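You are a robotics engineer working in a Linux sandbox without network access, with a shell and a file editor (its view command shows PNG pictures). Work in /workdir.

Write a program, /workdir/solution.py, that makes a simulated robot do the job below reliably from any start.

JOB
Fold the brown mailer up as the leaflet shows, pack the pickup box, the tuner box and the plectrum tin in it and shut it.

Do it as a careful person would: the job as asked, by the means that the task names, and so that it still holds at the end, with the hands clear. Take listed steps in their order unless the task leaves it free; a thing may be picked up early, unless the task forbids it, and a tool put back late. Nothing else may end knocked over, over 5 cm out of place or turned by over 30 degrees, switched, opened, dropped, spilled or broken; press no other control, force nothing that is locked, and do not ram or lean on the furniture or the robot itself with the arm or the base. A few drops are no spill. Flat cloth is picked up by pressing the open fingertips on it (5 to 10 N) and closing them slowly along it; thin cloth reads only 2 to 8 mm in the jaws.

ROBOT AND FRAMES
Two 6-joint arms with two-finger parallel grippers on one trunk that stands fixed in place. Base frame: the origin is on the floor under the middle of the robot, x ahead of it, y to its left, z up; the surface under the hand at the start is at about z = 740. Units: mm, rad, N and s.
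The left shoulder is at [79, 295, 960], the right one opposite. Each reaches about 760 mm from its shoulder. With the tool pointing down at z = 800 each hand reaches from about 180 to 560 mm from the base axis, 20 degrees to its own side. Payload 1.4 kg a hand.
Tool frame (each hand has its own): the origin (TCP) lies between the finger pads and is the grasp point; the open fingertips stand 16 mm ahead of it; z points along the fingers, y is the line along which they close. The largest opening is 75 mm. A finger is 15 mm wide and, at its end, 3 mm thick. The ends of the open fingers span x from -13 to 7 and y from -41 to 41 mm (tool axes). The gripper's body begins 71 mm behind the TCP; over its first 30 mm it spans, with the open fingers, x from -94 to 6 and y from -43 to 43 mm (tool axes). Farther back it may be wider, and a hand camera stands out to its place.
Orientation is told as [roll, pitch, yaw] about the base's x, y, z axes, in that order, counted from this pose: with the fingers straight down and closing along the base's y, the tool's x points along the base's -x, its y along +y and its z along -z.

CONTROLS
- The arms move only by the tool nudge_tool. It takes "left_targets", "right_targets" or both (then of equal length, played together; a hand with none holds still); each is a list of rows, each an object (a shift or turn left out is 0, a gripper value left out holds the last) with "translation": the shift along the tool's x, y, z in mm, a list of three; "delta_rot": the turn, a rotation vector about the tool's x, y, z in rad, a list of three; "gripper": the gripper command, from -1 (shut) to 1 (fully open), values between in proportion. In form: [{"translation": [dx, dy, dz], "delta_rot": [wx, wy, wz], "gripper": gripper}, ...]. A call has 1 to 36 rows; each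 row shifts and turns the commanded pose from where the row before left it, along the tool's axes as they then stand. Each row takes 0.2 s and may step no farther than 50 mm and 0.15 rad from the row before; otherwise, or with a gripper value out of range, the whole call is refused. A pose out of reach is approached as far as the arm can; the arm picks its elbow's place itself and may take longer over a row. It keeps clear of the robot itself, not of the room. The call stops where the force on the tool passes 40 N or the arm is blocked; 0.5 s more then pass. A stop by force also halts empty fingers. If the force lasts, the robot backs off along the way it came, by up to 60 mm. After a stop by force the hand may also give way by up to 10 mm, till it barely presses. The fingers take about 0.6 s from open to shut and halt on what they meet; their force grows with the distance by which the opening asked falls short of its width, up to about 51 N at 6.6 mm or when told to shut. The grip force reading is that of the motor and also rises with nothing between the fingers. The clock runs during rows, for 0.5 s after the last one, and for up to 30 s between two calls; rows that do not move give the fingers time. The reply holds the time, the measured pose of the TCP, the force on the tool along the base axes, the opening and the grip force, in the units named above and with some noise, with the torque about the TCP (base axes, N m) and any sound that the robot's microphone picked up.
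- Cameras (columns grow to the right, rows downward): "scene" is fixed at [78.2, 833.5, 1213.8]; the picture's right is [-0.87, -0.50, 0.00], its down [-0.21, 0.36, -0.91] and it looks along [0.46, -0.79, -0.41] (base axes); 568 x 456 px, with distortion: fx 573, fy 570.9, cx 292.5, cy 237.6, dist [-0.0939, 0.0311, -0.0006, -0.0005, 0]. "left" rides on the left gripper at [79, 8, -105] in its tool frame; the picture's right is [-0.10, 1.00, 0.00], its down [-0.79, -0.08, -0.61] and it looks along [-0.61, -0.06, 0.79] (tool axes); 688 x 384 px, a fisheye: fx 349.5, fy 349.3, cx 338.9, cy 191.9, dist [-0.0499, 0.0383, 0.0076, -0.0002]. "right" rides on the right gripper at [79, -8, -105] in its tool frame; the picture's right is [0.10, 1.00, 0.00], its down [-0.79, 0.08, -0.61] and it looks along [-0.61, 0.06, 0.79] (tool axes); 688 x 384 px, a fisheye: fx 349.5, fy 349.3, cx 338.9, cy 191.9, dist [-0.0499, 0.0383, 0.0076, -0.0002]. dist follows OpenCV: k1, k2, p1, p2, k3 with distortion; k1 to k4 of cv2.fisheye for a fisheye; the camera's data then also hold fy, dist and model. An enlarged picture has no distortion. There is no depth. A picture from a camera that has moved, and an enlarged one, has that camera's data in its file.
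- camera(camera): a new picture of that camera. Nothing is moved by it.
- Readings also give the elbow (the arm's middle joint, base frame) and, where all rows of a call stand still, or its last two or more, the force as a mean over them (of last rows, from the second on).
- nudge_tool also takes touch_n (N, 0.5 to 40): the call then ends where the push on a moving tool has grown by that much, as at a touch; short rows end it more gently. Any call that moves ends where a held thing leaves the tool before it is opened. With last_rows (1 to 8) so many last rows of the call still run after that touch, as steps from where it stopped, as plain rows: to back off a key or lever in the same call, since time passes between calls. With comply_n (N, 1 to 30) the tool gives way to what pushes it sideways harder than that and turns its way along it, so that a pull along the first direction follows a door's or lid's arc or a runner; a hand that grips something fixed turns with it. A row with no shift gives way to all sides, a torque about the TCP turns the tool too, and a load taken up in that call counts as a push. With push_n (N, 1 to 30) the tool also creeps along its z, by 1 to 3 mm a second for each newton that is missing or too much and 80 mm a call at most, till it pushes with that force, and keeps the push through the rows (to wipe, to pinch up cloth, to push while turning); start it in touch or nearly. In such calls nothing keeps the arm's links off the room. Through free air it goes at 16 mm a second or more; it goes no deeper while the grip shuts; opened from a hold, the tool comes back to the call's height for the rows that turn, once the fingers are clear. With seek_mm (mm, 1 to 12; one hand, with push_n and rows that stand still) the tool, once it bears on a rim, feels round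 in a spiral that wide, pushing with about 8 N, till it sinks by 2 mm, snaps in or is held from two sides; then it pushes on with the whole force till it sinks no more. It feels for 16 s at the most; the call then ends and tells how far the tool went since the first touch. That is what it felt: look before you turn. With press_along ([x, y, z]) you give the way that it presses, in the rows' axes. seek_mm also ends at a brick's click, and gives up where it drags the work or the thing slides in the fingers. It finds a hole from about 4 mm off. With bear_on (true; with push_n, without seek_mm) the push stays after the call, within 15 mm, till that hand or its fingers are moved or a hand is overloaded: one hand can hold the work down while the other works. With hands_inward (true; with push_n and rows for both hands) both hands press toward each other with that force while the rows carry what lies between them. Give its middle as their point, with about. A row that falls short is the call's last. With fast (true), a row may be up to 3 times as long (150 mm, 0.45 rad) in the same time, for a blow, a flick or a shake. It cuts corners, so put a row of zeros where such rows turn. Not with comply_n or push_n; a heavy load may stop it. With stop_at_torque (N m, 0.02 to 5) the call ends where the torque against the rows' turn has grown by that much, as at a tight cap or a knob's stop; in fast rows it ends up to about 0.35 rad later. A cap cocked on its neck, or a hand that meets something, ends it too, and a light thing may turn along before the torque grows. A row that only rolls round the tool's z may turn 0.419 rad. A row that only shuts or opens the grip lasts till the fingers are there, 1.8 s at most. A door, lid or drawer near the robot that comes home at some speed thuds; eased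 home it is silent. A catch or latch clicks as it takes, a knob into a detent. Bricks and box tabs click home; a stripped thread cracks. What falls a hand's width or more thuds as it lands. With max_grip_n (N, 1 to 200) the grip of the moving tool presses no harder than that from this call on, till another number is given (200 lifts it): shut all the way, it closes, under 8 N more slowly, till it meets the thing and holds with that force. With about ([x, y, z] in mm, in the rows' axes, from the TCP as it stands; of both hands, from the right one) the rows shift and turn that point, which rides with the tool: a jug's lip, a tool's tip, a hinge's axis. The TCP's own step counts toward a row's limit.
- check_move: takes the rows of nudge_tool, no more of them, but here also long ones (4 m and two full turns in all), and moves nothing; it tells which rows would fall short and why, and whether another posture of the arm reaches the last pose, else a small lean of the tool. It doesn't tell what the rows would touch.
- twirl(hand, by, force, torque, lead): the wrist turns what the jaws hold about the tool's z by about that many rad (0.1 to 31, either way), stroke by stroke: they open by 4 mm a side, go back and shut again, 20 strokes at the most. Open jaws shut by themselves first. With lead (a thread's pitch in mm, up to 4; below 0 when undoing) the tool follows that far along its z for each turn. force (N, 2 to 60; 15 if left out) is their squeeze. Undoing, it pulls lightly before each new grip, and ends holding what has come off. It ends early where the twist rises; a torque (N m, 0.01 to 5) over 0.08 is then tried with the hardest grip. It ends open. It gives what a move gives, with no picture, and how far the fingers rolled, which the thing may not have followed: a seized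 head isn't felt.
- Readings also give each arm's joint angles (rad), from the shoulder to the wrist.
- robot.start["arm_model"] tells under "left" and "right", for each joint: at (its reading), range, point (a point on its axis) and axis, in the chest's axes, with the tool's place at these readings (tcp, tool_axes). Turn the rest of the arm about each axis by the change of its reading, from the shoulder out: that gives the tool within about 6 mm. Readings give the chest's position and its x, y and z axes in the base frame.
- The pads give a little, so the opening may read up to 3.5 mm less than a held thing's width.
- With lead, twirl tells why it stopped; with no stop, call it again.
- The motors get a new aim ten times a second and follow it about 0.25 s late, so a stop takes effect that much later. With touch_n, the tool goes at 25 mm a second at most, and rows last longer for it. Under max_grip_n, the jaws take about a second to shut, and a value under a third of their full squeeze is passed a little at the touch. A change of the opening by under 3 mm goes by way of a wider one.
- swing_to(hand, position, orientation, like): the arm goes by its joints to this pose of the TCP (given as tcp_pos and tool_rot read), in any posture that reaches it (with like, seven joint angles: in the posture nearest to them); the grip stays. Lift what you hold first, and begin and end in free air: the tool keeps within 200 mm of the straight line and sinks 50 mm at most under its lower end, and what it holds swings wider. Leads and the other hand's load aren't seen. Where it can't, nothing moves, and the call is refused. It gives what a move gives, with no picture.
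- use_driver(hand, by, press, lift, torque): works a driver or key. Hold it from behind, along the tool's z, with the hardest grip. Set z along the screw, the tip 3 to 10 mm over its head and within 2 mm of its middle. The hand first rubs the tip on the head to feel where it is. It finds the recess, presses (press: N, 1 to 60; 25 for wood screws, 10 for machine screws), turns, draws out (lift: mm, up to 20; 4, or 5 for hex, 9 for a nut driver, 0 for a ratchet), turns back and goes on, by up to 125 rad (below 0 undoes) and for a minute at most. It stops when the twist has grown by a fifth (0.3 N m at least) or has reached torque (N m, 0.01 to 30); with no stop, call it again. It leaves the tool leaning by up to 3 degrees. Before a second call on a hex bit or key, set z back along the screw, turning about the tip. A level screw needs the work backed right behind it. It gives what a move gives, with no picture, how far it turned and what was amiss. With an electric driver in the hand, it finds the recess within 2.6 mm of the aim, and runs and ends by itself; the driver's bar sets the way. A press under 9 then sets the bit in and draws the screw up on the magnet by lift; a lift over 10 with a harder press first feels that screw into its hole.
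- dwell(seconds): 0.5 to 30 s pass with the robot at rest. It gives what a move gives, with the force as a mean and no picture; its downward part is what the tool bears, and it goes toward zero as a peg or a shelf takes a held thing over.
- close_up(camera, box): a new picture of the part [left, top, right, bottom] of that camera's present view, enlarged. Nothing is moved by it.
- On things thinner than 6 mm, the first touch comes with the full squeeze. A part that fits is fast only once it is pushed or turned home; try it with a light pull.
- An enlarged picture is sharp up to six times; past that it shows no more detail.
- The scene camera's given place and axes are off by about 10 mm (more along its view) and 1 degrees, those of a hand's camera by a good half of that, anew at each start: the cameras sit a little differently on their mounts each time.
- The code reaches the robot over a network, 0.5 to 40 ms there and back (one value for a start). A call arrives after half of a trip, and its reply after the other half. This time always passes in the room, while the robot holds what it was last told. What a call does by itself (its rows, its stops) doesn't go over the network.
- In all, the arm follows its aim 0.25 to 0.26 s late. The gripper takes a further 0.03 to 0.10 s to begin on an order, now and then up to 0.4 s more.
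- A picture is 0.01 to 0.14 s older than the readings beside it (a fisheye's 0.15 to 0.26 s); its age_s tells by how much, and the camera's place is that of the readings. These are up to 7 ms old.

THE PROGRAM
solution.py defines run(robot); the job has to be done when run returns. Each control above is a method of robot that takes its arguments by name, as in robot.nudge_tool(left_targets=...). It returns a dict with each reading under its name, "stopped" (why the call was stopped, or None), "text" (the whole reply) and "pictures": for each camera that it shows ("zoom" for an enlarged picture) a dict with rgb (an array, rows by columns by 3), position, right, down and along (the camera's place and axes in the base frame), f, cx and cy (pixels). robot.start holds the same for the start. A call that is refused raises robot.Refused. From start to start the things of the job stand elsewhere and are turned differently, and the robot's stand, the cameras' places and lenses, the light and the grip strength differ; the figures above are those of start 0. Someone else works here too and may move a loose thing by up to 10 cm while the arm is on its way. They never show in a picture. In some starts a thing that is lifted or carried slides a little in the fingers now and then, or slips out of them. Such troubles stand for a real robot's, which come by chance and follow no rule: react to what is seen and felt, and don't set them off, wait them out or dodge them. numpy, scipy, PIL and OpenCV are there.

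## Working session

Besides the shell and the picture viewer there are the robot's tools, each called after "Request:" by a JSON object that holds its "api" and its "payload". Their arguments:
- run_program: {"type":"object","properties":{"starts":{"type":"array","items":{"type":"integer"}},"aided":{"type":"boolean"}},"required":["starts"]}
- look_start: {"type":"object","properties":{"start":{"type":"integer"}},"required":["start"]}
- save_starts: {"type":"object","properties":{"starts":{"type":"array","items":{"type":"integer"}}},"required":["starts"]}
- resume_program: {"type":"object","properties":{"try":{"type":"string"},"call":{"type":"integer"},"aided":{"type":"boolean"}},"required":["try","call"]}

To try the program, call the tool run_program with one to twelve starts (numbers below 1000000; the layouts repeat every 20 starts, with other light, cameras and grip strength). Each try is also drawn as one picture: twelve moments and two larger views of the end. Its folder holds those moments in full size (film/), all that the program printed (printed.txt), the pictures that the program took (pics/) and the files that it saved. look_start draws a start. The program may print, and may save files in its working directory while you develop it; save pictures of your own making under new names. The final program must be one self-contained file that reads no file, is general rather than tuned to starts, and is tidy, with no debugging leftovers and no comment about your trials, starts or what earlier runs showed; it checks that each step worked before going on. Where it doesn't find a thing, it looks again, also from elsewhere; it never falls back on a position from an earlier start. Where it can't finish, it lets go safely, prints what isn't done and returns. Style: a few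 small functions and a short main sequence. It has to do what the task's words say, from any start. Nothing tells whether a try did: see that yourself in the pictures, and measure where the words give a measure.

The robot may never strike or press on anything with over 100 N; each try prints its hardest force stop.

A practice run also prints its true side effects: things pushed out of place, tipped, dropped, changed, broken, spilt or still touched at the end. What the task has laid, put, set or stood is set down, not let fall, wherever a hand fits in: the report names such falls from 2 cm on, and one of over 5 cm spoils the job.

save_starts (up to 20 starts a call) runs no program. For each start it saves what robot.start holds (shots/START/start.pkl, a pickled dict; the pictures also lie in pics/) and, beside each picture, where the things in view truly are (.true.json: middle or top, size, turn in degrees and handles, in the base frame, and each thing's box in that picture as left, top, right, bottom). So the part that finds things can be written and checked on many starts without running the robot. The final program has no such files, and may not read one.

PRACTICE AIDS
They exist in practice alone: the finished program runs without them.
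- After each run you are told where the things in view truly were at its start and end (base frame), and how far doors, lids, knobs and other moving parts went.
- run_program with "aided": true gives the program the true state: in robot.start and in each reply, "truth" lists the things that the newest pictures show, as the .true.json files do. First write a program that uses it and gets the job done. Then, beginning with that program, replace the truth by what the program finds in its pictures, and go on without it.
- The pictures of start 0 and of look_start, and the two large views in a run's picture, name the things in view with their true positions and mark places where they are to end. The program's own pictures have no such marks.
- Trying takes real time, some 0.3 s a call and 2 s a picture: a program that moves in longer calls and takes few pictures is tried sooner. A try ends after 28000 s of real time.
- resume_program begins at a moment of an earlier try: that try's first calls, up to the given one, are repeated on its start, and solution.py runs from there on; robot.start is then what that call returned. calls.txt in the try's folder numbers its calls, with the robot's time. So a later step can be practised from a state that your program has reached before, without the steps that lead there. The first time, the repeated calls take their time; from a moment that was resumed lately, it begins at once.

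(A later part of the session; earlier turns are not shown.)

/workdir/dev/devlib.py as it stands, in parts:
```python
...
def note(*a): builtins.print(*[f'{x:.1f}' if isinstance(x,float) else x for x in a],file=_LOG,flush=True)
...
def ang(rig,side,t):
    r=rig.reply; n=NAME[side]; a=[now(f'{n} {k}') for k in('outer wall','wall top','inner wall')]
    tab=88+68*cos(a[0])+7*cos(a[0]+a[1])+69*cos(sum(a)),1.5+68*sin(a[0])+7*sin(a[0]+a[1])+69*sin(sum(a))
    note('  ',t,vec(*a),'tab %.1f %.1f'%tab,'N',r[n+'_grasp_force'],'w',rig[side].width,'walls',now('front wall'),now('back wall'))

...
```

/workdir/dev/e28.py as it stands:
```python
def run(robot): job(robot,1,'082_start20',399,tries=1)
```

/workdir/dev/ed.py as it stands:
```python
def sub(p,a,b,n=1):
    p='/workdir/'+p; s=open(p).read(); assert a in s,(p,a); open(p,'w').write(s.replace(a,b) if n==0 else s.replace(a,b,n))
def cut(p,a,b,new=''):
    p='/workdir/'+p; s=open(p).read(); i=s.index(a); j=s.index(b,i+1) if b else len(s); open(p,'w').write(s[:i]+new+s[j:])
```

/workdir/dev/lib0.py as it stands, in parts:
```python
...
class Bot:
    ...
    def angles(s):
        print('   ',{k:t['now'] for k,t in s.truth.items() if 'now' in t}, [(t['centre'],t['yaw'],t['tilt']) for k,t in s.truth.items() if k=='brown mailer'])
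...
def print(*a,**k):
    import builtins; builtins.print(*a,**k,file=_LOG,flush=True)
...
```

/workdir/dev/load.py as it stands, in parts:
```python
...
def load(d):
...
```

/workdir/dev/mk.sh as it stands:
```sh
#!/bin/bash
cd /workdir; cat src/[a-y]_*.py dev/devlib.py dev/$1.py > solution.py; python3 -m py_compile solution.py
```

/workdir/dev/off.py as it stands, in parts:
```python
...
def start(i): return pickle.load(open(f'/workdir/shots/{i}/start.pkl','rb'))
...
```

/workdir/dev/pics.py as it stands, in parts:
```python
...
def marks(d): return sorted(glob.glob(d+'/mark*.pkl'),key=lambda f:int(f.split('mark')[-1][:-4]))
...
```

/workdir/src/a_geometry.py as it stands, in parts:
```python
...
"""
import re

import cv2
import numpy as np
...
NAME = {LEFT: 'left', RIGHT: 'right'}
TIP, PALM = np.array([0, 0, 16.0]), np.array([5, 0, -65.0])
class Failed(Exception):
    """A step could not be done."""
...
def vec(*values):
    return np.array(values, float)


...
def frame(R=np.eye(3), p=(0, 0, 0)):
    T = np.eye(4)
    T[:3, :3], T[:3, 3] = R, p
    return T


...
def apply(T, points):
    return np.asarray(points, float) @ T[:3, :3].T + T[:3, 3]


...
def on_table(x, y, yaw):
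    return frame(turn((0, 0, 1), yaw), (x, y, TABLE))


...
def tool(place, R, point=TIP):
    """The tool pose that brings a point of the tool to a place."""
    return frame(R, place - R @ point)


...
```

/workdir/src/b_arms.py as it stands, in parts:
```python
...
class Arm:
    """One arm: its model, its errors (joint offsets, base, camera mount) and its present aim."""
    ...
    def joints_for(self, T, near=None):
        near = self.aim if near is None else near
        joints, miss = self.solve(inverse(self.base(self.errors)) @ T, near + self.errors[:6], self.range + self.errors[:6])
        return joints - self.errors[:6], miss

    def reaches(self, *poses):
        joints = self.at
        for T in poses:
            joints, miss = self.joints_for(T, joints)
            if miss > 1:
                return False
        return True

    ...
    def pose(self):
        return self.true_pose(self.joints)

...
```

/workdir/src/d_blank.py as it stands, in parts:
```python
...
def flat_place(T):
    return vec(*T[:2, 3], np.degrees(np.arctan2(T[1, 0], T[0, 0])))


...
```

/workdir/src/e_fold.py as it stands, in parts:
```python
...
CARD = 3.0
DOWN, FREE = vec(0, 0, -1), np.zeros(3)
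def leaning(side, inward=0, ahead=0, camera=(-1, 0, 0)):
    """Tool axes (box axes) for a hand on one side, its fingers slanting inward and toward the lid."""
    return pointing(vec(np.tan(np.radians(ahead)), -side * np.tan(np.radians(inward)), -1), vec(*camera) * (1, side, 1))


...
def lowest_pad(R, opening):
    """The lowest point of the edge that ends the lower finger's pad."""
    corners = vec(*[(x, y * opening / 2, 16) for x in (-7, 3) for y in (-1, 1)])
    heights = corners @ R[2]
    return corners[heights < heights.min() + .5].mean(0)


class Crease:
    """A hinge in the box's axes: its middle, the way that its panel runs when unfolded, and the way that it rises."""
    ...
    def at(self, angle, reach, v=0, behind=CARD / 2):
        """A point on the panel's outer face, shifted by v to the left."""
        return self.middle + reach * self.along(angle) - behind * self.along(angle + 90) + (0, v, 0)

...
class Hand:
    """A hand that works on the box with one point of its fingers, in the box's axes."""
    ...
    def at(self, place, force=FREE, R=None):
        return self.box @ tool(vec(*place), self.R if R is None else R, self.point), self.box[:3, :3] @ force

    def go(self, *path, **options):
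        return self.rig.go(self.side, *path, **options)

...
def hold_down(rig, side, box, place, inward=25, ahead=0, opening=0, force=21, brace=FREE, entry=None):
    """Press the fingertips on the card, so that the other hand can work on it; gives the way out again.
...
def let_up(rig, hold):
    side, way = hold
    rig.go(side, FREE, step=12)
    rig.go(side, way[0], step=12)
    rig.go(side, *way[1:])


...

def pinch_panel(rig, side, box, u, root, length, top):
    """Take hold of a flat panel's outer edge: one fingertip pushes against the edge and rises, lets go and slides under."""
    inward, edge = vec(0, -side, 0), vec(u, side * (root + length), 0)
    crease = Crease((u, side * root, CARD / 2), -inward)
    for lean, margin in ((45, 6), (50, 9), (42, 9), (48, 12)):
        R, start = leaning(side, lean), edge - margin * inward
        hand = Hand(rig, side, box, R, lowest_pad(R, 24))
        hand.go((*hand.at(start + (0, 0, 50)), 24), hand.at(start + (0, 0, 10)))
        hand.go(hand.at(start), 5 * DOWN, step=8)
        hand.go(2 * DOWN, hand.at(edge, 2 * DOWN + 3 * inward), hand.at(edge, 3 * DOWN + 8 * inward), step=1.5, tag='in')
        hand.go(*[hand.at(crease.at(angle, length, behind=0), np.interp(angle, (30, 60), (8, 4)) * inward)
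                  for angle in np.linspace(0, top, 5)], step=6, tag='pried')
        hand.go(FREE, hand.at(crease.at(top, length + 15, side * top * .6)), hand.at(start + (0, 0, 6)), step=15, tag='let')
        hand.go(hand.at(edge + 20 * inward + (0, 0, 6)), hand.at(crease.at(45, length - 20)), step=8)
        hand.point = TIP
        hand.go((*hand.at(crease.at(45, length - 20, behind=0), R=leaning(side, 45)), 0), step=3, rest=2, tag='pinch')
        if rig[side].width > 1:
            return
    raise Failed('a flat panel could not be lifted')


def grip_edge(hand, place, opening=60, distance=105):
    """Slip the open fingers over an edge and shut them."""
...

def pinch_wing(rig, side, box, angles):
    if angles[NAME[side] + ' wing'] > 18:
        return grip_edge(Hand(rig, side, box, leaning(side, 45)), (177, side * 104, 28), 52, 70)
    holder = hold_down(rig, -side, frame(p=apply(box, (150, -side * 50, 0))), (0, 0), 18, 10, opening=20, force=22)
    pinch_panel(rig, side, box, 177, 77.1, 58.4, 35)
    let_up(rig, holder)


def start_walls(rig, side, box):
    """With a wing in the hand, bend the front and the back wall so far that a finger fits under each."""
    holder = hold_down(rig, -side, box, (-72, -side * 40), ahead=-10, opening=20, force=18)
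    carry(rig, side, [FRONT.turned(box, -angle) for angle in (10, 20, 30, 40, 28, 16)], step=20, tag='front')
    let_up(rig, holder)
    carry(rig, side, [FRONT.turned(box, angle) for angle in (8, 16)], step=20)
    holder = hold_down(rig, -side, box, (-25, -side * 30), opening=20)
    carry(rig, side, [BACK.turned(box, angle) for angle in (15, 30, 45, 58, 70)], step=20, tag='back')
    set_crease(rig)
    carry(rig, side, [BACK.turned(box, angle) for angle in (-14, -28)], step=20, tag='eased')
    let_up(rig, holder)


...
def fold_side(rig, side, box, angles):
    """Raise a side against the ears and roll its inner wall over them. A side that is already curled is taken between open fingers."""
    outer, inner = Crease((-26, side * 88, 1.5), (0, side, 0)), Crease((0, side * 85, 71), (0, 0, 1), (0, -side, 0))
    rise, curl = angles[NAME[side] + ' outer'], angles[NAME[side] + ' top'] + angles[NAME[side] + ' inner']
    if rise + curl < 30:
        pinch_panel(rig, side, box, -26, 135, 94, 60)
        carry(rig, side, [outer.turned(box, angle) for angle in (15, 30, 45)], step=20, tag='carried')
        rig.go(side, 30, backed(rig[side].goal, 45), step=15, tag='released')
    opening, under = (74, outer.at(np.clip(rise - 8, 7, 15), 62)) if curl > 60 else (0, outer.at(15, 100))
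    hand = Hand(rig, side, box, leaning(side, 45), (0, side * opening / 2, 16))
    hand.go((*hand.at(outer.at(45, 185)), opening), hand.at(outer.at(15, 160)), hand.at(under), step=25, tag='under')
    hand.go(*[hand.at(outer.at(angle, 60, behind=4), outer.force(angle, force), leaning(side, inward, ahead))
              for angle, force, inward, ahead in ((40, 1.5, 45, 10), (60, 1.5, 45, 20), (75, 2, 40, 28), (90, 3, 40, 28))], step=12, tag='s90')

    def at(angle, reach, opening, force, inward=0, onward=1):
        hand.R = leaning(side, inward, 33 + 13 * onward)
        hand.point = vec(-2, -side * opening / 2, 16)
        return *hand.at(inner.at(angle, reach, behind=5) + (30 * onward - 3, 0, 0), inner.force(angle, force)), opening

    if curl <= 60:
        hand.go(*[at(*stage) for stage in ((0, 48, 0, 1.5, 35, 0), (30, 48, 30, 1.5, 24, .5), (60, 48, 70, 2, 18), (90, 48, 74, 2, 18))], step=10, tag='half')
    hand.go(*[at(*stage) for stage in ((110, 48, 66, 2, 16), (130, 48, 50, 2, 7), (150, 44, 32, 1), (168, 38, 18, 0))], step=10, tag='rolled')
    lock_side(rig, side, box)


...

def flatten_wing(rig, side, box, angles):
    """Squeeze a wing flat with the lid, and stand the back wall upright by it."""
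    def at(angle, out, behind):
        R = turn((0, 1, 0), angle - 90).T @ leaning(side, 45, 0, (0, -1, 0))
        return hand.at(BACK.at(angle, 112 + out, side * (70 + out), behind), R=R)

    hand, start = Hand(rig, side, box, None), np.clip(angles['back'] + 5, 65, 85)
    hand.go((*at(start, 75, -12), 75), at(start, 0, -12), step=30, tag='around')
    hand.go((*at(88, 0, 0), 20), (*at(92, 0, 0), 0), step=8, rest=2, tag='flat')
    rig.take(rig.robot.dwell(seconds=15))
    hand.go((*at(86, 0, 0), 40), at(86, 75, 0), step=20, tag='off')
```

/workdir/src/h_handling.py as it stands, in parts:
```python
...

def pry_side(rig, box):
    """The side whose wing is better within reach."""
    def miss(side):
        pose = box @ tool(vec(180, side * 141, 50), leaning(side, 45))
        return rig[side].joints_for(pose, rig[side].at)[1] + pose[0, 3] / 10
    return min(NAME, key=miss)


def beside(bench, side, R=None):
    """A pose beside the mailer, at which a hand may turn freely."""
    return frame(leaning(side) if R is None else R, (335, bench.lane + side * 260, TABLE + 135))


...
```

```bash
cd /workdir; echo "def run(robot): job(robot,1,'081_start5',372,tries=1)" > dev/e28.py; dev/mk.sh e28; for s in 22 33 39; do echo "--- $s"; awk '/== the right side 0/{p=1} /== packing/{p=0} p' runs/082_start$s/log.txt | grep -E "==|look|s90|half|rolled|low|body|open|off|TROUBLE|STOP|click" | cut -c1-190; done
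```

```text
--- 22
== the right side 0 524.9
[218]look [379.   82.    1.5] f=89 b=69 l=-7 lfe=96 lbe=86 lw=34 rfe=94 rbe=88
[222]off r:65,-145,187 e0,-0,-1 F-4,-0,-1 w40 bm@376,81,742,2,0 bw=88 l=-5
[225]look [380.   82.    2.5] f=89 b=88 l=-5 lfe=96 lbe=86 lw=34 rfe=94 rbe=88
[236]s90 r:-27,-90,66 e-1,1,4 F-0,-2,1 w0 row=90 rbe=92
[237]half r:23,-72,64 e-3,-1,1 F-0,-0,1 w74 bm@376,82,741,2,0 rwt=76 riw=14 rbe=90
[238]rolled r:29,-81,42 e3,-0,8 F-1,1,2 w20 rwt=96 riw=66 rfe=90
[239]low r:31,-82,41 e2,2,17 F-5,-3,8 w17 bm@377,82,741,2,0 rwt=89 riw=75
   low [90.4 88.9 74.7] tab 61.5 3.3 N 40.6 w 17.4 walls 88.9 86.9
[240]body r:29,-83,39 e1,2,14 F-8,-6,19 w17 riw=77 rwt=87
   body [90.4 87.1 77.2] tab 62.3 3.2 N 39.0 w 17.3 walls 88.9 86.9
   body [90.4 84.6 80.6] tab 63.4 3.3 N 35.6 w 16.8 walls 88.8 86.9
[242]push r:38,-85,29 e0,0,0 F-0,-0,0 w10 heard: click bm@383,84,743,3,1 riw=88 rwt=93 rfe=90
   STOP stopped in row 8 (right hand): the force on the tool passed its limit at 40 N (the readings are from after the stop); the commanded pose is now the measured one ['heard: click', 'sto
TROUBLE stopped in row 8 (right hand): the force on the tool passed its limit at 40 N (the readings are from after the stop); the commanded pose is now the me
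[254]look [385.   81.1   3.5] f=87 b=87 l=-6 lfe=95 lbe=86 lw=33 rfe=89 rbe=89 ro=90 rt=90 ri=89
== the left side 0 625.8
[260]look [386.   83.1   3.5] f=90 b=87 l=-6 lfe=95 lbe=86 lw=33 rfe=89 rbe=89 ro=90 rt=90 ri=90
[264]off l:67,145,188 e3,-0,-0 F-1,-0,-0 w40 llw=11 l=-5
[267]look [386.   83.1   3.5] f=90 b=91 l=-5 lfe=95 lbe=86 lw=11 rfe=90 rbe=90 ro=90 rt=90 ri=90
[273] l:-27,183,58 e1,2,-3 F0,1,-1 w24 liw=27 lwt=7 low=12
[275]carried l:-26,129,107 e0,8,-2 F-1,3,-1 w2 liw=30 llw=28 low=53
[277]under l:-26,185,24 e-0,0,-2 F1,1,-1 w0 lwt=2 low=20
[278]s90 l:-27,90,62 e-1,-2,1 F-1,4,1 w0 low=90 lbe=91
[279]half l:24,70,62 e-2,-1,-1 F-1,-1,2 w74 bm@382,82,742,3,0 lwt=17 liw=82
[280]rolled l:24,80,35 e-1,-2,1 F-2,2,1 w18 liw=129 lwt=36 lfe=90
[281]low l:28,84,29 e-1,-0,5 F-5,-0,6 w10 bm@383,81,741,3,0 liw=122 lwt=55
   low [ 90.4  54.6 122.3] tab 78.5 4.6 N 6.1 w 10.3 walls 89.9 83.4
[283]body l:27,84,23 e-1,-0,-1 F2,-1,9 w10 bm@384,81,742,3,0 liw=117 lwt=62
   body [ 90.3  62.5 117. ] tab 81.2 3.7 N 0.5 w 9.5 walls 89.8 83.4
[284]push l:29,86,21 e1,1,-4 F-7,2,28 w10 heard: click bm@384,81,741,3,0 liw=90 lbe=89 lwt=90
   body [89.6 90.1 90.2] tab 81.4 0.5 N 2.4 w 9.7 walls 89.5 83.4
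   open [89.5 90.1 89.3] tab 80.3 0.6 N 0.1 w 13.6 walls 89.5 83.5
[286]off l:7,89,104 e-7,4,-21 F-1,0,-0 w30 bm@384,81,742,3,0
   off [89.6 90.1 89.3] tab 80.3 0.5 N 0.0 w 29.5 walls 89.5 83.5
[295]look [388.   82.1   3.5] f=90 b=84 l=-6 lfe=89 lbe=89 lo=90 lt=90 li=89 lw=18 rfe=89 rbe=89 ro=90 rt=89 ri=90
--- 33
== the right side 0 563.6
[239]look [380.7 -63.    0.9] f=90 b=73 l=-7 lfe=96 lbe=94 rfe=95 rbe=87 rw=37
[243]off r:64,-145,189 e-1,0,1 F-0,-0,0 w40 rlw=12 bw=87 l=-5
[246]look [380.7 -63.    1.9] f=90 b=87 l=-5 lfe=96 lbe=94 rfe=95 rbe=87 rw=12
[257]s90 r:-26,-90,64 e0,2,2 F-0,-2,0 w0 row=90 rbe=92
[258]half r:22,-72,63 e-3,-1,-0 F1,-0,1 w74 bm@391,-67,741,1,0 rwt=25 riw=74 rbe=90 bw=86
[259]rolled r:24,-82,35 e-2,-0,1 F-1,1,1 w18 riw=130 rwt=36 rfe=90
[260]low r:28,-85,27 e-1,-0,3 F-3,-1,2 w10 bm@392,-66,741,1,0 riw=123 rwt=55
   low [ 90.5  55.1 123.3] tab 80.3 4.5 N 15.2 w 9.5 walls 90.2 85.7
[263]body r:25,-86,21 e-3,-1,-3 F1,1,12 w9 bm@393,-68,741,1,0 riw=118 rwt=61
   body [ 90.3  61.2 118.4] tab 81.4 3.8 N 2.0 w 8.9 walls 90.0 85.7
[264]push r:27,-86,19 e-2,-2,-5 F-8,-1,26 w9 heard: click riw=90 rwt=91
   body [89.7 90.8 89.6] tab 81.5 0.4 N 4.1 w 9.4 walls 89.6 85.7
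   open [89.6 90.8 88.6] tab 80.3 0.5 N 0.9 w 13.5 walls 89.6 85.7
[266]off r:11,-87,106 e-4,-2,-19 F-1,-2,-0 w30 bm@393,-68,742,1,0
   off [89.6 90.7 88.7] tab 80.3 0.5 N 0.0 w 29.7 walls 89.6 85.7
[275]look [381.7 -63.    1.9] f=90 b=86 l=-5 lfe=96 lbe=94 rfe=89 rbe=89 ro=90 rt=91 ri=89 rw=12
== the left side 0 666.0
[281]look [381.7 -63.    1.9] f=90 b=86 l=-5 lfe=96 lbe=94 rfe=90 rbe=89 ro=90 rt=91 ri=89 rw=12
[285]off l:65,144,186 e0,-1,-2 F2,-1,-1 w40 bm@392,-69,742,1,0 l=-4
[288]look [380.7 -64.    1.9] f=90 b=90 l=-4 lfe=96 lbe=94 rfe=90 rbe=90 ro=90 rt=91 ri=89 rw=12
[294] l:-28,182,60 e0,2,-2 F2,1,-4 w24 liw=9 lwt=24 low=12
[296]carried l:-26,125,110 e0,4,1 F3,-2,0 w2 bm@392,-70,741,1,0 low=56
[298]under l:-25,184,30 e1,-1,4 F1,1,1 w0 lwt=16 low=21
[299]s90 l:-27,89,65 e-1,-2,3 F-1,4,2 w0 low=90
[300]half l:22,71,64 e-4,-1,1 F0,-0,1 w74 bm@391,-70,741,1,0 lwt=75 liw=17
[301]rolled l:27,79,40 e2,-3,6 F-1,-0,2 w20 bm@392,-70,741,1,0 liw=66 lbe=90 lwt=96 lfe=90
[302]low l:28,80,39 e0,-4,15 F-6,6,11 w18 liw=76 lwt=88
   low [90.4 87.7 76.4] tab 62.1 3.2 N 59.8 w 17.9 walls 90.2 90.4
[303]body l:26,80,37 e-2,-4,12 F-6,5,18 w16 liw=84 lwt=83
   body [90.4 82.7 83.5] tab 64.6 3.2 N 54.4 w 16.5 walls 90.2 90.4
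   body [90.4 79.7 88. ] tab 66.4 3.2 N 49.3 w 15.8 walls 90.2 90.4
   STOP stopped in row 13 (left hand): the force on the tool passed its limit at 40 N (the readings are from after the stop); the commanded pose is now the measured one ['stops so far: 1, th
TROUBLE stopped in row 13 (left hand): the force on the tool passed its limit at 40 N (the readings are from after the stop); the commanded pose is now the me
[307] l:32,79,41 e-1,-5,-2 F-1,-0,2 w23 bm@396,-71,742,1,0 liw=91 low=89
[309] l:-34,82,109 e-4,1,-12 F1,-1,-1 w23 liw=56 lwt=51 low=52
[317]look [375.8 -65.1   2.9] f=91 b=90 l=-4 lfe=89 lbe=89 lo=51 lt=51 li=56 rfe=90 rbe=90 ro=90 rt=90 ri=90 rw=12
== the left side 1 765.4
[323]look [373.8 -65.1   2.9] f=91 b=90 l=-5 lfe=89 lbe=89 lo=51 lt=51 li=56 rfe=90 rbe=90 ro=90 rt=90 ri=90 rw=12
[325]s90 l:-25,60,91 e1,-3,6 F-1,3,-0 w75 bm@384,-71,742,1,1 low=90
[326]rolled l:15,60,46 e-10,-19,13 F-7,5,7 w65 bm@390,-77,742,-1,0 liw=117 low=80 lwt=-3 lfe=132 lbe=132
[327]low l:17,60,45 e-10,-23,21 F-9,5,13 w65 bm@390,-78,741,-1,0
   low [ 80.5  -3.8 117.4] tab 33.9 58.6 N 59.7 w 64.6 walls 91.1 90.3
TROUBLE the double wall is not between the fingers
[329] l:27,81,29 e9,19,-17 F-1,-0,1 w75 bm@390,-78,742,-1,0 low=57 lbe=95 lfe=96 liw=76 lwt=26
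[330] l:5,85,48 e11,20,-22 F0,-1,-0 w75 liw=67 low=54
[331] l:-30,83,108 e7,13,-25 F0,1,-1 w75 low=51
[332] r:-90,-76,8 e-33,-26,-28 F0,2,6 w16 bm@361,-115,744,-3,1 liw=63 lwt=22 low=42
[333] r:-110,-106,27 e-53,-33,-36 F0,-0,-0 w16 bm@333,-134,743,5,2 low=40
[339]look [ 326.8 -130.9    6.9] f=91 b=90 l=-6 lfe=96 lbe=94 lo=40 lt=21 li=61 rfe=90 rbe=90 ro=90 rt=90 ri=89 rw=12
--- 39
== the right side 0 554.2
[239]look [372.4  72.9   0.6] f=90 b=72 lfe=95 lbe=86 rfe=95 rbe=86 rw=36
[243]off r:64,-144,183 e0,1,-5 F4,1,-1 w40 bm@379,71,742,1,0 rlw=11 bw=85
[246]look [372.4  72.9   1.6] f=90 b=85 lfe=95 lbe=86 rfe=95 rbe=86 rw=11
[257]s90 r:-28,-91,60 e-2,1,-1 F-2,-3,0 w0 bm@379,73,742,1,0 row=90 rbe=91
[258]half r:21,-71,60 e-5,0,-3 F-1,-2,2 w73 bm@379,73,741,1,0 rwt=13 riw=89 bw=84
[260]rolled r:25,-84,34 e-1,-2,1 F-4,-4,3 w19 bm@380,72,741,1,0 riw=127 rwt=39 rfe=90
[261]low r:27,-86,33 e-1,-2,9 F-6,-4,7 w11 bm@381,72,741,1,0 riw=125 rwt=52
   low [ 90.5  51.7 124.8] tab 78.3 4.9 N 17.7 w 10.6 walls 90.0 83.8
[263]body r:23,-86,21 e-5,-2,-3 F-3,-2,15 w9 bm@382,72,741,1,0 riw=113 rbe=90 rwt=67
   body [ 90.1  67.4 112.6] tab 81.5 3.2 N 1.8 w 9.4 walls 89.8 83.6
[264]push r:25,-88,19 e-3,-3,-5 F-6,-3,27 w10 heard: click riw=89 rwt=91
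   body [90.3 91.3 89. ] tab 81.4 0.3 N 2.8 w 9.5 walls 89.7 83.8
   open [89.8 91.4 88.9] tab 81.4 0.4 N 1.3 w 13.8 walls 89.6 83.9
[266]off r:12,-87,96 e-3,-2,-29 F0,-0,-0 w30 bm@382,72,742,1,0
   off [89.6 91.1 88.3] tab 80.3 0.4 N 0.0 w 30.0 walls 89.7 83.9
[275]look [375.4  74.    1.6] f=90 b=84 lfe=95 lbe=86 rfe=89 rbe=89 ro=90 rt=91 ri=88 rw=11
== the left side 0 657.0
[281]look [373.4  74.    1.6] f=90 b=84 lfe=95 lbe=86 rfe=89 rbe=89 ro=90 rt=91 ri=88 rw=11
[285]off l:64,144,185 e-1,-1,-4 F-2,-1,-1 w40 l=1
[288]look [373.4  74.    1.6] f=90 b=89 lfe=95 lbe=86 rfe=89 rbe=89 ro=90 rt=91 ri=88 rw=11
[292]pried l:-26,166,96 e2,-7,4 F1,2,0 w24 liw=36 lwt=27 low=12
[293]let l:-28,226,15 e0,-1,0 F-0,-0,0 w24 liw=11 lwt=7 low=-0
[294] l:-26,182,58 e2,2,-4 F0,1,-2 w24 liw=20 lwt=14 low=11
[296]carried l:-25,126,108 e1,5,-0 F2,0,-1 w2 bm@380,72,742,1,0 low=56
[298]under l:-27,187,24 e-1,2,-2 F-1,-0,-0 w0 lwt=9 low=21
[299]s90 l:-25,90,62 e1,-2,0 F0,2,-1 w0 low=90 lbe=90
[300]half l:24,71,62 e-1,-1,-1 F1,1,2 w73 bm@380,72,741,1,0 lwt=57 liw=38
[301]rolled l:27,80,35 e1,-1,2 F-5,-1,8 w20 liw=73 lwt=90 lfe=90
[302]low l:29,81,35 e1,-3,11 F-9,4,14 w17 bm@382,71,741,1,0 liw=88 lwt=80
   low [90.4 79.8 87.8] tab 66.3 3.2 N 46.1 w 16.7 walls 90.1 89.4
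[303]body l:27,81,33 e-1,-4,9 F-11,5,23 w16 bm@382,71,741,0,0 liw=92 lwt=77
   body [90.4 77.2 91.9] tab 68.1 3.2 N 41.0 w 15.9 walls 90.0 89.4
   STOP stopped in row 15 (left hand): the force on the tool passed its limit at 42 N (the readings are from after the stop); the commanded pose is now the measured one ['stops so far: 1, th
TROUBLE stopped in row 15 (left hand): the force on the tool passed its limit at 42 N (the readings are from after the stop); the commanded pose is now the me
[317]look [383.5  67.1  -0.4] f=89 b=88 lfe=90 lbe=90 lo=90 lt=70 li=108 rfe=89 rbe=89 ro=90 rt=90 ri=90 rw=11
```

Request:
{"api": "resume_program", "payload": {"try": "081_start5", "call": 372, "aided": true}}

```text
start 5: the program ran to its end; ended at 978 s after 21 calls; force stops 2, the hardest at 45 N; side effects: none; picture: runs/084_start5/film.png
truly, at the start (base frame, mm): brown mailer middle [351.0, 14.0, 741.0], turned -78.0 degrees; pickup box middle [577.0, 213.0, 749.0], turned -113.0 degrees; brown mailer inside top [355.0, 14.0, 743.0], turned -78.0 degrees; tuner box middle [424.0, -273.0, 748.0], turned -86.0 degrees; plectrum tin middle [563.0, -224.0, 748.0], turned 77.0 degrees; brown mailer left outer wall middle [325.0, 133.0, 741.0], turned to -0.0 degrees (shut 90.0, open 0.0); brown mailer left front ear middle [246.0, 101.0, 741.0], turned to -0.0 degrees (shut 90.0, open 0.0); brown mailer left wall top middle [317.0, 170.0, 741.0], turned to -0.0 degrees (shut 90.0, open 0.0); brown mailer front wall middle [268.0, -5.0, 741.0], turned to 0.0 degrees (shut 90.0, open 0.0); brown mailer left back ear middle [410.0, 137.0, 741.0], turned to 0.0 degrees (shut 90.0, open 0.0); brown mailer back wall middle [435.0, 32.0, 741.0], turned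 to -0.0 degrees (shut 90.0, open 0.0); brown mailer left inner wall middle [309.0, 205.0, 741.0], turned to -0.0 degrees (shut 90.0, open 0.0); brown mailer right front ear middle [292.0, -110.0, 741.0], turned to -0.0 degrees (shut 90.0, open 0.0); brown mailer left lid wing middle [494.0, 149.0, 741.0], turned to 0.0 degrees (shut 90.0, open 0.0); brown mailer right inner wall middle [393.0, -178.0, 741.0], turned to -0.0 degrees (shut 90.0, open 0.0); brown mailer right wall top middle [385.0, -143.0, 741.0], turned to -0.0 degrees (shut 90.0, open 0.0)
truly, at the end (base frame, mm): brown mailer middle [385.0, -17.0, 753.0], turned -87.0 degrees; pickup box middle [540.0, 201.0, 749.0], turned 178.0 degrees; brown mailer inside top [389.0, -17.0, 754.0], turned -87.0 degrees; tuner box middle [532.0, -315.0, 748.0], turned -180.0 degrees; plectrum tin middle [563.0, -224.0, 748.0], turned 77.0 degrees; brown mailer left front ear middle [300.0, 87.0, 776.0], turned to 0.0 degrees (shut 90.0, open 0.0); brown mailer left wall top middle [378.0, 142.0, 753.0], turned to 0.6 degrees (shut 90.0, open 0.0); brown mailer left outer wall middle [379.0, 105.0, 753.0], turned to -0.0 degrees (shut 90.0, open 0.0); brown mailer left inner wall middle [376.0, 179.0, 754.0], turned to 0.0 degrees (shut 90.0, open 0.0); brown mailer right front ear middle [309.0, -129.0, 776.0], turned to 0.8 degrees (shut 90.0, open 0.0); brown mailer front wall middle [303.0, -21.0, 776.0], turned to 7.1 degrees (shut 90.0, open 0.0); brown mailer right inner wall middle [394.0, -214.0, 753.0], turned to -0.0 degrees (shut 90.0, open 0.0); brown mailer right wall top middle [392.0, -177.0, 753.0], turned to 0.0 degrees (shut 90.0, open 0.0); brown mailer right outer wall middle [390.0, -140.0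, 753.0], turned to 0.0 degrees (shut 90.0, open 0.0); brown mailer left back ear middle [463.0, 94.0, 742.0], turned to 0.0 degrees (shut 90.0, open 0.0); brown mailer right back ear middle [472.0, -121.0, 742.0], turned to 0.8 degrees (shut 90.0, open 0.0)
truly, parts that move: brown mailer left outer wall turns from 90 (shut) to 0 (open) degrees: -0 at the start, -0.1 to 1 on the way, -0 at the end; brown mailer left front ear turns from 90 (shut) to 0 (open) degrees: -0 at the start, -0 to 0.1 on the way, 0 at the end; brown mailer left wall top turns from 90 (shut) to 0 (open) degrees: -0 at the start, -0.1 to 0.7 on the way, 0.6 at the end; brown mailer front wall turns from 90 (shut) to 0 (open) degrees: 0 at the start, 0 to 14.9 on the way, 7.1 at the end; brown mailer left back ear turns from 90 (shut) to 0 (open) degrees: 0 at the start, 0 to 0.1 on the way, 0 at the end; brown mailer back wall turns from 90 (shut) to 0 (open) degrees: -0 at the start, -0.1 to 64.4 on the way, 13.2 at the end; brown mailer left inner wall turns from 90 (shut) to 0 (open) degrees: -0 at the start, -0.1 to -0 on the way, 0 at the end; brown mailer right front ear turns from 90 (shut) to 0 (open) degrees: -0 at the start, -0 to 1.3 on the way, 0.8 at the end
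```

```bash
cd /workdir; cat dev/py dev/pics.py; ls shots | paste -sd' '; head -40 runs/082_start28/log.txt | cut -c1-200
```

```text
#!/bin/bash
PYTHONPATH=/workdir/dev:$PYTHONPATH exec python3 "$@"
"""rebuild calibrated views from a run's pics/"""
import sys; sys.path.insert(0,'/workdir/dev')
from load import *
import json,os
def truth0(n):
    return {t['name']:t for f in glob.glob(f'/workdir/shots/{n%20}/pics/*.true.json') for t in json.load(open(f))['things']}
def marks(d): return sorted(glob.glob(d+'/mark*.pkl'),key=lambda f:int(f.split('mark')[-1][:-4]))
def views(d,lo=0,hi=9999):
    n=int(d.split('start')[1]); st=pickle.load(open(f'/workdir/shots/{n%20}/start.pkl','rb')); M=pickle.load(open(marks(d)[0],'rb')); A={s:Arm(s,st) for s in NAME}; mount={}
    for s,a in A.items(): a.errors=M['arms'][s][0]; a.card=M['card'][s]; mount[s]=inverse(a.chain(a.joints)[0])@View(st['pictures'][a.name]).given
    for f in sorted(glob.glob(d+'/pics/*[tf].png')):
        k=int(os.path.basename(f)[:3])
        if not lo<=k<=hi: continue
        a=A[1 if 'left' in os.path.basename(f) else -1]; p=json.load(open(f[:-3]+'json')); p['rgb']=np.array(Image.open(f).convert('RGB'))
        a.joints=a.solve(View(p).given@inverse(mount[a.side]),a.at,a.range)[0]; a.width=75
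        v=View(p,a); v.name=d[-7:]+'/'+os.path.basename(f)[:5]; yield v
def things0(d):
    M=pickle.load(open(marks(d)[0],'rb')); T=truth0(int(d.split('start')[1])); return {n:M['S']['W']@on_table(*T[n]['centre'][:2],T[n]['yaw']) for n in THINGS if n in T},M
0 1 10 11 12 13 14 15 16 17 18 19 2 3 4 5 6 7 8 9
sight 279
sight 263
sight 240
sight 244
sight 263
sight 247
sight 201
cal [391.7 103.4   1.4] [0.6 0.4 1.2 1.  0.7 1.1 0.4] [ 0.  -0.1  0.6 -5.1  3.4  5.3] [0.  0.  3.7] [-4.6  2.2 11.8]
sight 276
sight 195
sight 231
sight 187
sight 201
cal [379.7  99.9   1.1] [0.6 0.4 1.2 1.  0.7 1.1 0.4 1.  0.7 0.5 0.4 0.3] [-0.2  0.2  0.5  0.5 -0.4  0.2] [10.9  1.6  3.2] [0.9 0.3 2.3]
[40]calibrated l:-87,199,227 e-1,0,-2 F0,0,1 w75 
lane 70
   thing pickup box [516.4 269.4  28.9] true [ 513.5  269.1 -150.9] z749.0 t0
   thing tuner box [ 518.9 -135.3   79.6] true [ 516.9 -136.9  -99.9] z748.0 t0
   thing plectrum tin [ 607.7 -170.9   74.1] true [ 606.  -165.8   74.1] z748.0 t0
== making room 0 79.1
   mark 60
pick pickup box 1 0 0 12 -2.6
   sight pickup box 100.0 [516.3 269.8  28.8] true [ 513.5  269.1 -150.9] z749.0 t0
   sight pickup box 100.0 [516.2 271.8  29. ] true [ 513.5  269.1 -150.9] z749.0 t0
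[69]grasped l:135,167,3 e-1,-0,-1 F1,-1,0 w43 
[70]lifted l:132,168,33 e-4,-0,-9 F1,-0,-2 w43 bm@371,97,742,1,0 pb@502,267,779,-61,1
[71]aside l:135,199,35 e-3,2,-6 F0,-1,-2 w43 pb@505,297,780,-90,1
[72]set l:139,198,4 e0,0,1 F2,-1,2 w43 pb@509,296,749,-90,1
[73] l:140,198,4 e1,0,1 F0,-0,-1 w53 pb@509,296,749,-90,0
[74]left l:137,198,32 e4,0,-0 F2,-0,-0 w53 
   sight pickup box 100.0 [520.5 300.1   0.3] true [ 517.4  298.1 -179.9] z749.0 t0
[83]look [379.7  98.9   1.1]
== the back wall 0 113.5
   mark 83
[85]hold l:156,51,5 e-6,4,0 F-1,-0,23 w20 
[88]in r:178,-123,13 e3,4,5 F2,-6,4 w25 
[89]pried r:177,-110,51 e3,6,7 F5,-4,1 w25 rlw=38
[90]let r:177,-134,14 e2,-1,-0 F-4,-1,1 w24 rlw=14
[91] r:177,-104,26 e3,-7,-10 F3,-1,-1 w24 rlw=28
   FAR 2 right [556.6  -6.  787.4] 3.0 [0.3 1.4 0.5 0.9 0.8 0.4]
```

```bash
cd /workdir; cat > /tmp/t.py <<'E'
import sys; sys.path.insert(0,'/workdir/dev')
from pics import *
import json,glob
for n in range(20):
    st=pickle.load(open(f'/workdir/shots/{n}/start.pkl','rb'))
    T={}
    for f in glob.glob(f'/workdir/shots/{n}/pics/*.true.json'):
        J=json.load(open(f))
        for t in (J if isinstance(J,list) else J.get('things',[])): T[t['name']]=t
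    t=T['brown mailer']; box=on_table(*t['centre'][:2],t['yaw']+90); out=[]
    for side in (1,-1):
        a=Arm(side,st); r=[]
        for ahead in (0,10,20):
            R=leaning(side,45,ahead); m=0
            for p in ((177,side*141,50),(177,side*141,0),(177,side*104,28)):
                q,miss=a.joints_for(box@tool(vec(*p),R,lowest_pad(R,24)),a.at); m=max(m,miss)
            r.append(f'{m:3.0f}')
        out.append(f"{apply(box,(177,side*141,0))[:2].round()} {' '.join(r)}")
    print(n,flat_place(box),*out,sep=' | ')
E
dev/py /tmp/t.py
```

```text
0 | [378. 131. -22.] | [595. 195.]  61  47 110 | [489. -66.]   0   0   0
1 | [295.  -7.  -4.] | [481. 121.]   0   0   0 | [ 462. -160.]   0   0   0
2 | [373.   4.  33.] | [445. 219.]   0   0   0 | [598. -18.]  82  67  50
3 | [311.  18. -22.] | [528.  82.] 101  71   0 | [ 422. -179.]   0   0   0
4 | [350.  23.   2.] | [522. 170.]   0   0   0 | [ 532. -112.]   0   0   0
5 | [351.  14.  12.] | [495. 189.]   0   0   0 | [553. -87.]  99   6   0
6 | [374.  -3.   6.] | [535. 156.]   0   0   0 | [ 565. -125.]  90   0   0
7 | [371. -60.   6.] | [532.  99.]   0   0   0 | [ 562. -182.]  18   1   0
8 | [371.  98.   1.] | [546. 242.]   3   0   0 | [550. -40.]  57   0   0
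9 | [267.   1. -17.] | [477.  84.]   0   0   0 | [ 395. -186.]   0   0   0
10 | [395.  80. -14.] | [601. 174.]  51 119  94 | [ 533. -100.]   0   0   0
11 | [306.  58.   1.] | [481. 202.]   0   0   0 | [485. -80.]   0   0   0
12 | [317. -33.  -2.] | [499. 102.]   0   0   0 | [ 489. -180.]   0   0   0
13 | [351. -18. -31.] | [575.  12.]  68  53  36 | [ 430. -230.]   0   0   0
14 | [406. -94.  14.] | [544.  86.]   0   0   0 | [ 612. -188.] 137 126 107
15 | [315. -21.  19.] | [436. 170.]   0   0   0 | [528. -97.]  21  45   0
16 | [309.  84.  -6.] | [500. 206.]   0   0   0 | [470. -75.]   0   0   0
17 | [281.  31.  -7.] | [474. 149.]   0   0   0 | [ 439. -131.]   0   0   0
18 | [305. -50. -11.] | [506.  55.]   0   0   0 | [ 452. -222.]   0   0   0
19 | [289.  92. -12.] | [491. 193.]   0   0   0 | [433. -83.]   0   0   0
```

```bash
cd /workdir; dev/py - <<'E'
from ed import *
sub('src/e_fold.py','''def pinch_panel(rig, side, box, u, root, length, top):
    """Take hold of a flat panel's outer edge: one fingertip pushes against the edge and rises, lets go and slides under."""
    inward, edge = vec(0, -side, 0), vec(u, side * (root + length), 0)
    crease = Crease((u, side * root, CARD / 2), -inward)
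    for lean, margin in ((45, 6), (50, 9), (42, 9), (48, 12)):
        R, start = leaning(side, lean), edge - margin * inward
''','''def pinch_panel(rig, side, box, u, root, length, top, ahead=0):
    """Take hold of a flat panel's outer edge: one fingertip pushes against the edge and rises, lets go and slides under."""
    inward, edge = vec(0, -side, 0), vec(u, side * (root + length), 0)
    crease = Crease((u, side * root, CARD / 2), -inward)
    for lean, margin in ((45, 6), (50, 9), (42, 9), (48, 12)):
        R, start = leaning(side, lean, ahead), edge - margin * inward
''')
sub('src/e_fold.py',"R=leaning(side, 45)), 0), step=3","R=leaning(side, 45, ahead)), 0), step=3")
cut('src/e_fold.py','def pinch_wing','def start_walls','''def wing_slant(rig, side, box):
    """How far the fingers must slant ahead to reach the edge of a flat wing."""
    def reached(ahead):
        return rig[side].reaches(*[box @ tool(vec(182, side * v, w), leaning(side, 45, ahead)) for v, w in ((150, 55), (150, 0), (104, 24))])
    return next(filter(reached, (0, 8, 16)), 24)


def pry_side(rig, box):
    """The side whose wing is better within reach."""
    return min(NAME, key=lambda side: 5 * wing_slant(rig, side, box) + apply(box, (177, side * 135, 0))[0])


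def pinch_wing(rig, side, box, angles):
    ahead = wing_slant(rig, side, box)
    if angles[NAME[side] + ' wing'] > 18:
        return grip_edge(Hand(rig, side, box, leaning(side, 45, ahead)), (177, side * 104, 28), 52, 70)
    holder = hold_down(rig, -side, frame(p=apply(box, (150, -side * 50, 0))), (0, 0), 18, 10, opening=20, force=22)
    pinch_panel(rig, side, box, 177, 77.1, 58.4, 35, ahead)
    let_up(rig, holder)


''')
cut('src/h_handling.py','def pry_side','def beside')
cut('src/e_fold.py','    if curl <= 60:','def flatten_wing','''    if curl > 60:
        stages = ((90, 36, 50, 2, 18), (110, 40, 48, 2, 16), (130, 44, 42, 2, 7))
    else:
        stages = ((0, 48, 0, 1.5, 35, 0), (30, 48, 30, 1.5, 24, .5), (60, 48, 70, 2, 18), (90, 48, 74, 2, 18), (110, 48, 66, 2, 16), (130, 48, 50, 2, 7))
    hand.go(*[at(*stage) for stage in stages[:-2]], step=10, tag='half'); ang(rig, side, 'half')
    hand.go(*[at(*stage) for stage in stages[-2:]], at(148, 51, 37, 1), at(157, 52, 29, 0), step=10, tag='rolled'); ang(rig, side, 'rolled')
    lock_side(rig, side, box)


def lock_side(rig, side, box):
    """Squeeze the double wall shut with the fingertips, low down, and press its top with the palm till the tab clicks."""
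    hand, arm, clicks = Hand(rig, side, box, leaning(side, 0, 46)), rig[side], rig.clicks
    for force in (25, 28, 31):
        try:
            hand.go((*hand.at((28, side * 77, 21)), 27), step=6, tag='down'); ang(rig, side, 'down')
            hand.go((*hand.at((28, side * 82, 24)), 16), (*hand.at((28, side * 84.5, 24)), 9.3), step=2, rest=2, tag='low'); ang(rig, side, 'low')
            if arm.width > 30:
                break
            if arm.width < 13:
                arm.contact = PALM
                hand.go(12 * DOWN, step=4, tag='body'); ang(rig, side, 'body')
                hand.go((), rest=12, push_n=force, press_along=(-arm.pose[2, :3]).tolist(), tag='push'); ang(rig, side, 'body')
        except Failed as trouble:
            note('   TROUBLE in lock', str(trouble)[:80]); ang(rig, side, 'trouble')
            arm.opening = 9.3
        hand.go((FREE, 13), step=10, free=True); ang(rig, side, 'open')
        arm.contact = TIP
        if rig.clicks > clicks:
            break
    hand.go((*hand.at((25, side * 84.5, 60)), max(30, arm.width + 6)), hand.at((15, side * 84.5, 125)), step=15, free=True, tag='off'); ang(rig, side, 'off')


''')
E
grep -n "free" src/b_arms.py; sed -n '/def move/,/return done/p' src/b_arms.py
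```

```text
150:    def move(self, paths, step=40, rest=0, free=False, **options):
162:        done = self.play(plan + plan[-1:] * (rest + free), **options)
163:        for side in paths if free else ():
    def move(self, paths, step=40, rest=0, free=False, **options):
        """Play paths {side: [waypoint, ...]} together.

        A waypoint is a pose, an opening, a force to push with, or a tuple of these; what it leaves out stays.
        """
        plan = []
        for k in range(max(map(len, paths.values()))):
            legs = {self[side]: self[side].leg(path[k] if k < len(path) else ()) for side, path in paths.items()}
            count = max(self.steps(a[0], b[0], step, np.linalg.norm(a[1] - b[1]) * 2) for a, b in legs.values())
            for share in np.arange(1, count + 1) / count:
                plan.append({arm: arm.head_for(blend(a[0], b[0], share), *(x + share * (y - x) for x, y in zip(a[1:], b[1:])))
                             for arm, (a, b) in legs.items()})
        done = self.play(plan + plan[-1:] * (rest + free), **options)
        for side in paths if free else ():
            self[side].sent = np.r_[self[side].joints, self[side].opening]
        return done
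```

```bash
cd /workdir; dev/py - <<'E'
from ed import *
cut('src/e_fold.py','def lock_side','def flatten_wing','''def lock_side(rig, side, box):
    """Squeeze the double wall shut with the fingertips, low down, and press its top with the palm till the tab clicks."""
    hand, arm, clicks = Hand(rig, side, box, leaning(side, 0, 46)), rig[side], rig.clicks
    low = hand.at((28, side * 84.5, 24))[0]
    for lift in (0, 3, 6):
        hand.go((*hand.at((28, side * 77, 21), lift * DOWN), 27), step=6, tag='down'); ang(rig, side, 'down')
        hand.go((low, -lift * DOWN, 9.3), step=2, rest=2, tag='low'); ang(rig, side, 'low')
        if arm.width < 13:
            break
    if arm.width > 22:
        raise Failed('the double wall is not between the fingers')
    for force in (25, 29, 32):
        with suppress(Failed):
            arm.contact = PALM
            hand.go((low, 12 * DOWN, 9.3), step=4, tag='body'); ang(rig, side, 'body')
            hand.go((), rest=12, push_n=force, press_along=(-arm.pose[2, :3]).tolist(), tag='push')
        ang(rig, side, 'pushed')
        if rig.clicks > clicks:
            break
    hand.go((FREE, 13), step=10); ang(rig, side, 'open')
    arm.contact = TIP
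    hand.go((*hand.at((25, side * 84.5, 60)), 30), hand.at((15, side * 84.5, 125)), step=15, free=True, tag='off'); ang(rig, side, 'off')
    return rig.clicks > clicks


''')
sub('src/e_fold.py',"    lock_side(rig, side, box)\n","    return lock_side(rig, side, box)\n")
sub('src/a_geometry.py',"import re\n","import re\nfrom contextlib import suppress\n")
E
cat > /tmp/t.py <<'E'
import sys; sys.path.insert(0,'/workdir/dev')
from pics import *
D=pickle.load(open('/workdir/dev/benches.pkl','rb')); print(list(D), list(D[0]))
for d in sorted(glob.glob('/workdir/runs/08[12]_start*')):
    n=int(d.split('start')[1])%20
    if not marks(d): continue
    M=pickle.load(open(marks(d)[0],'rb')); b=M['bench']
    if n not in D or '082' in d:
        D[n]=dict(errors={s:M['arms'][s][0] for s in(1,-1)},things=b['things'],box=b['box'],room=b['room'])
print(sorted(D)); pickle.dump(D,open('/workdir/dev/benches.pkl','wb'))
E
dev/py /tmp/t.py
```

```text
[0, 1, 2, 3, 4, 5, 6, 7, 8, 9, 10, 11, 12, 13, 14, 15, 16, 17, 18, 19] ['things', 'room', 'box', 'errors']
[0, 1, 2, 3, 4, 5, 6, 7, 8, 9, 10, 11, 12, 13, 14, 15, 16, 17, 18, 19]
```

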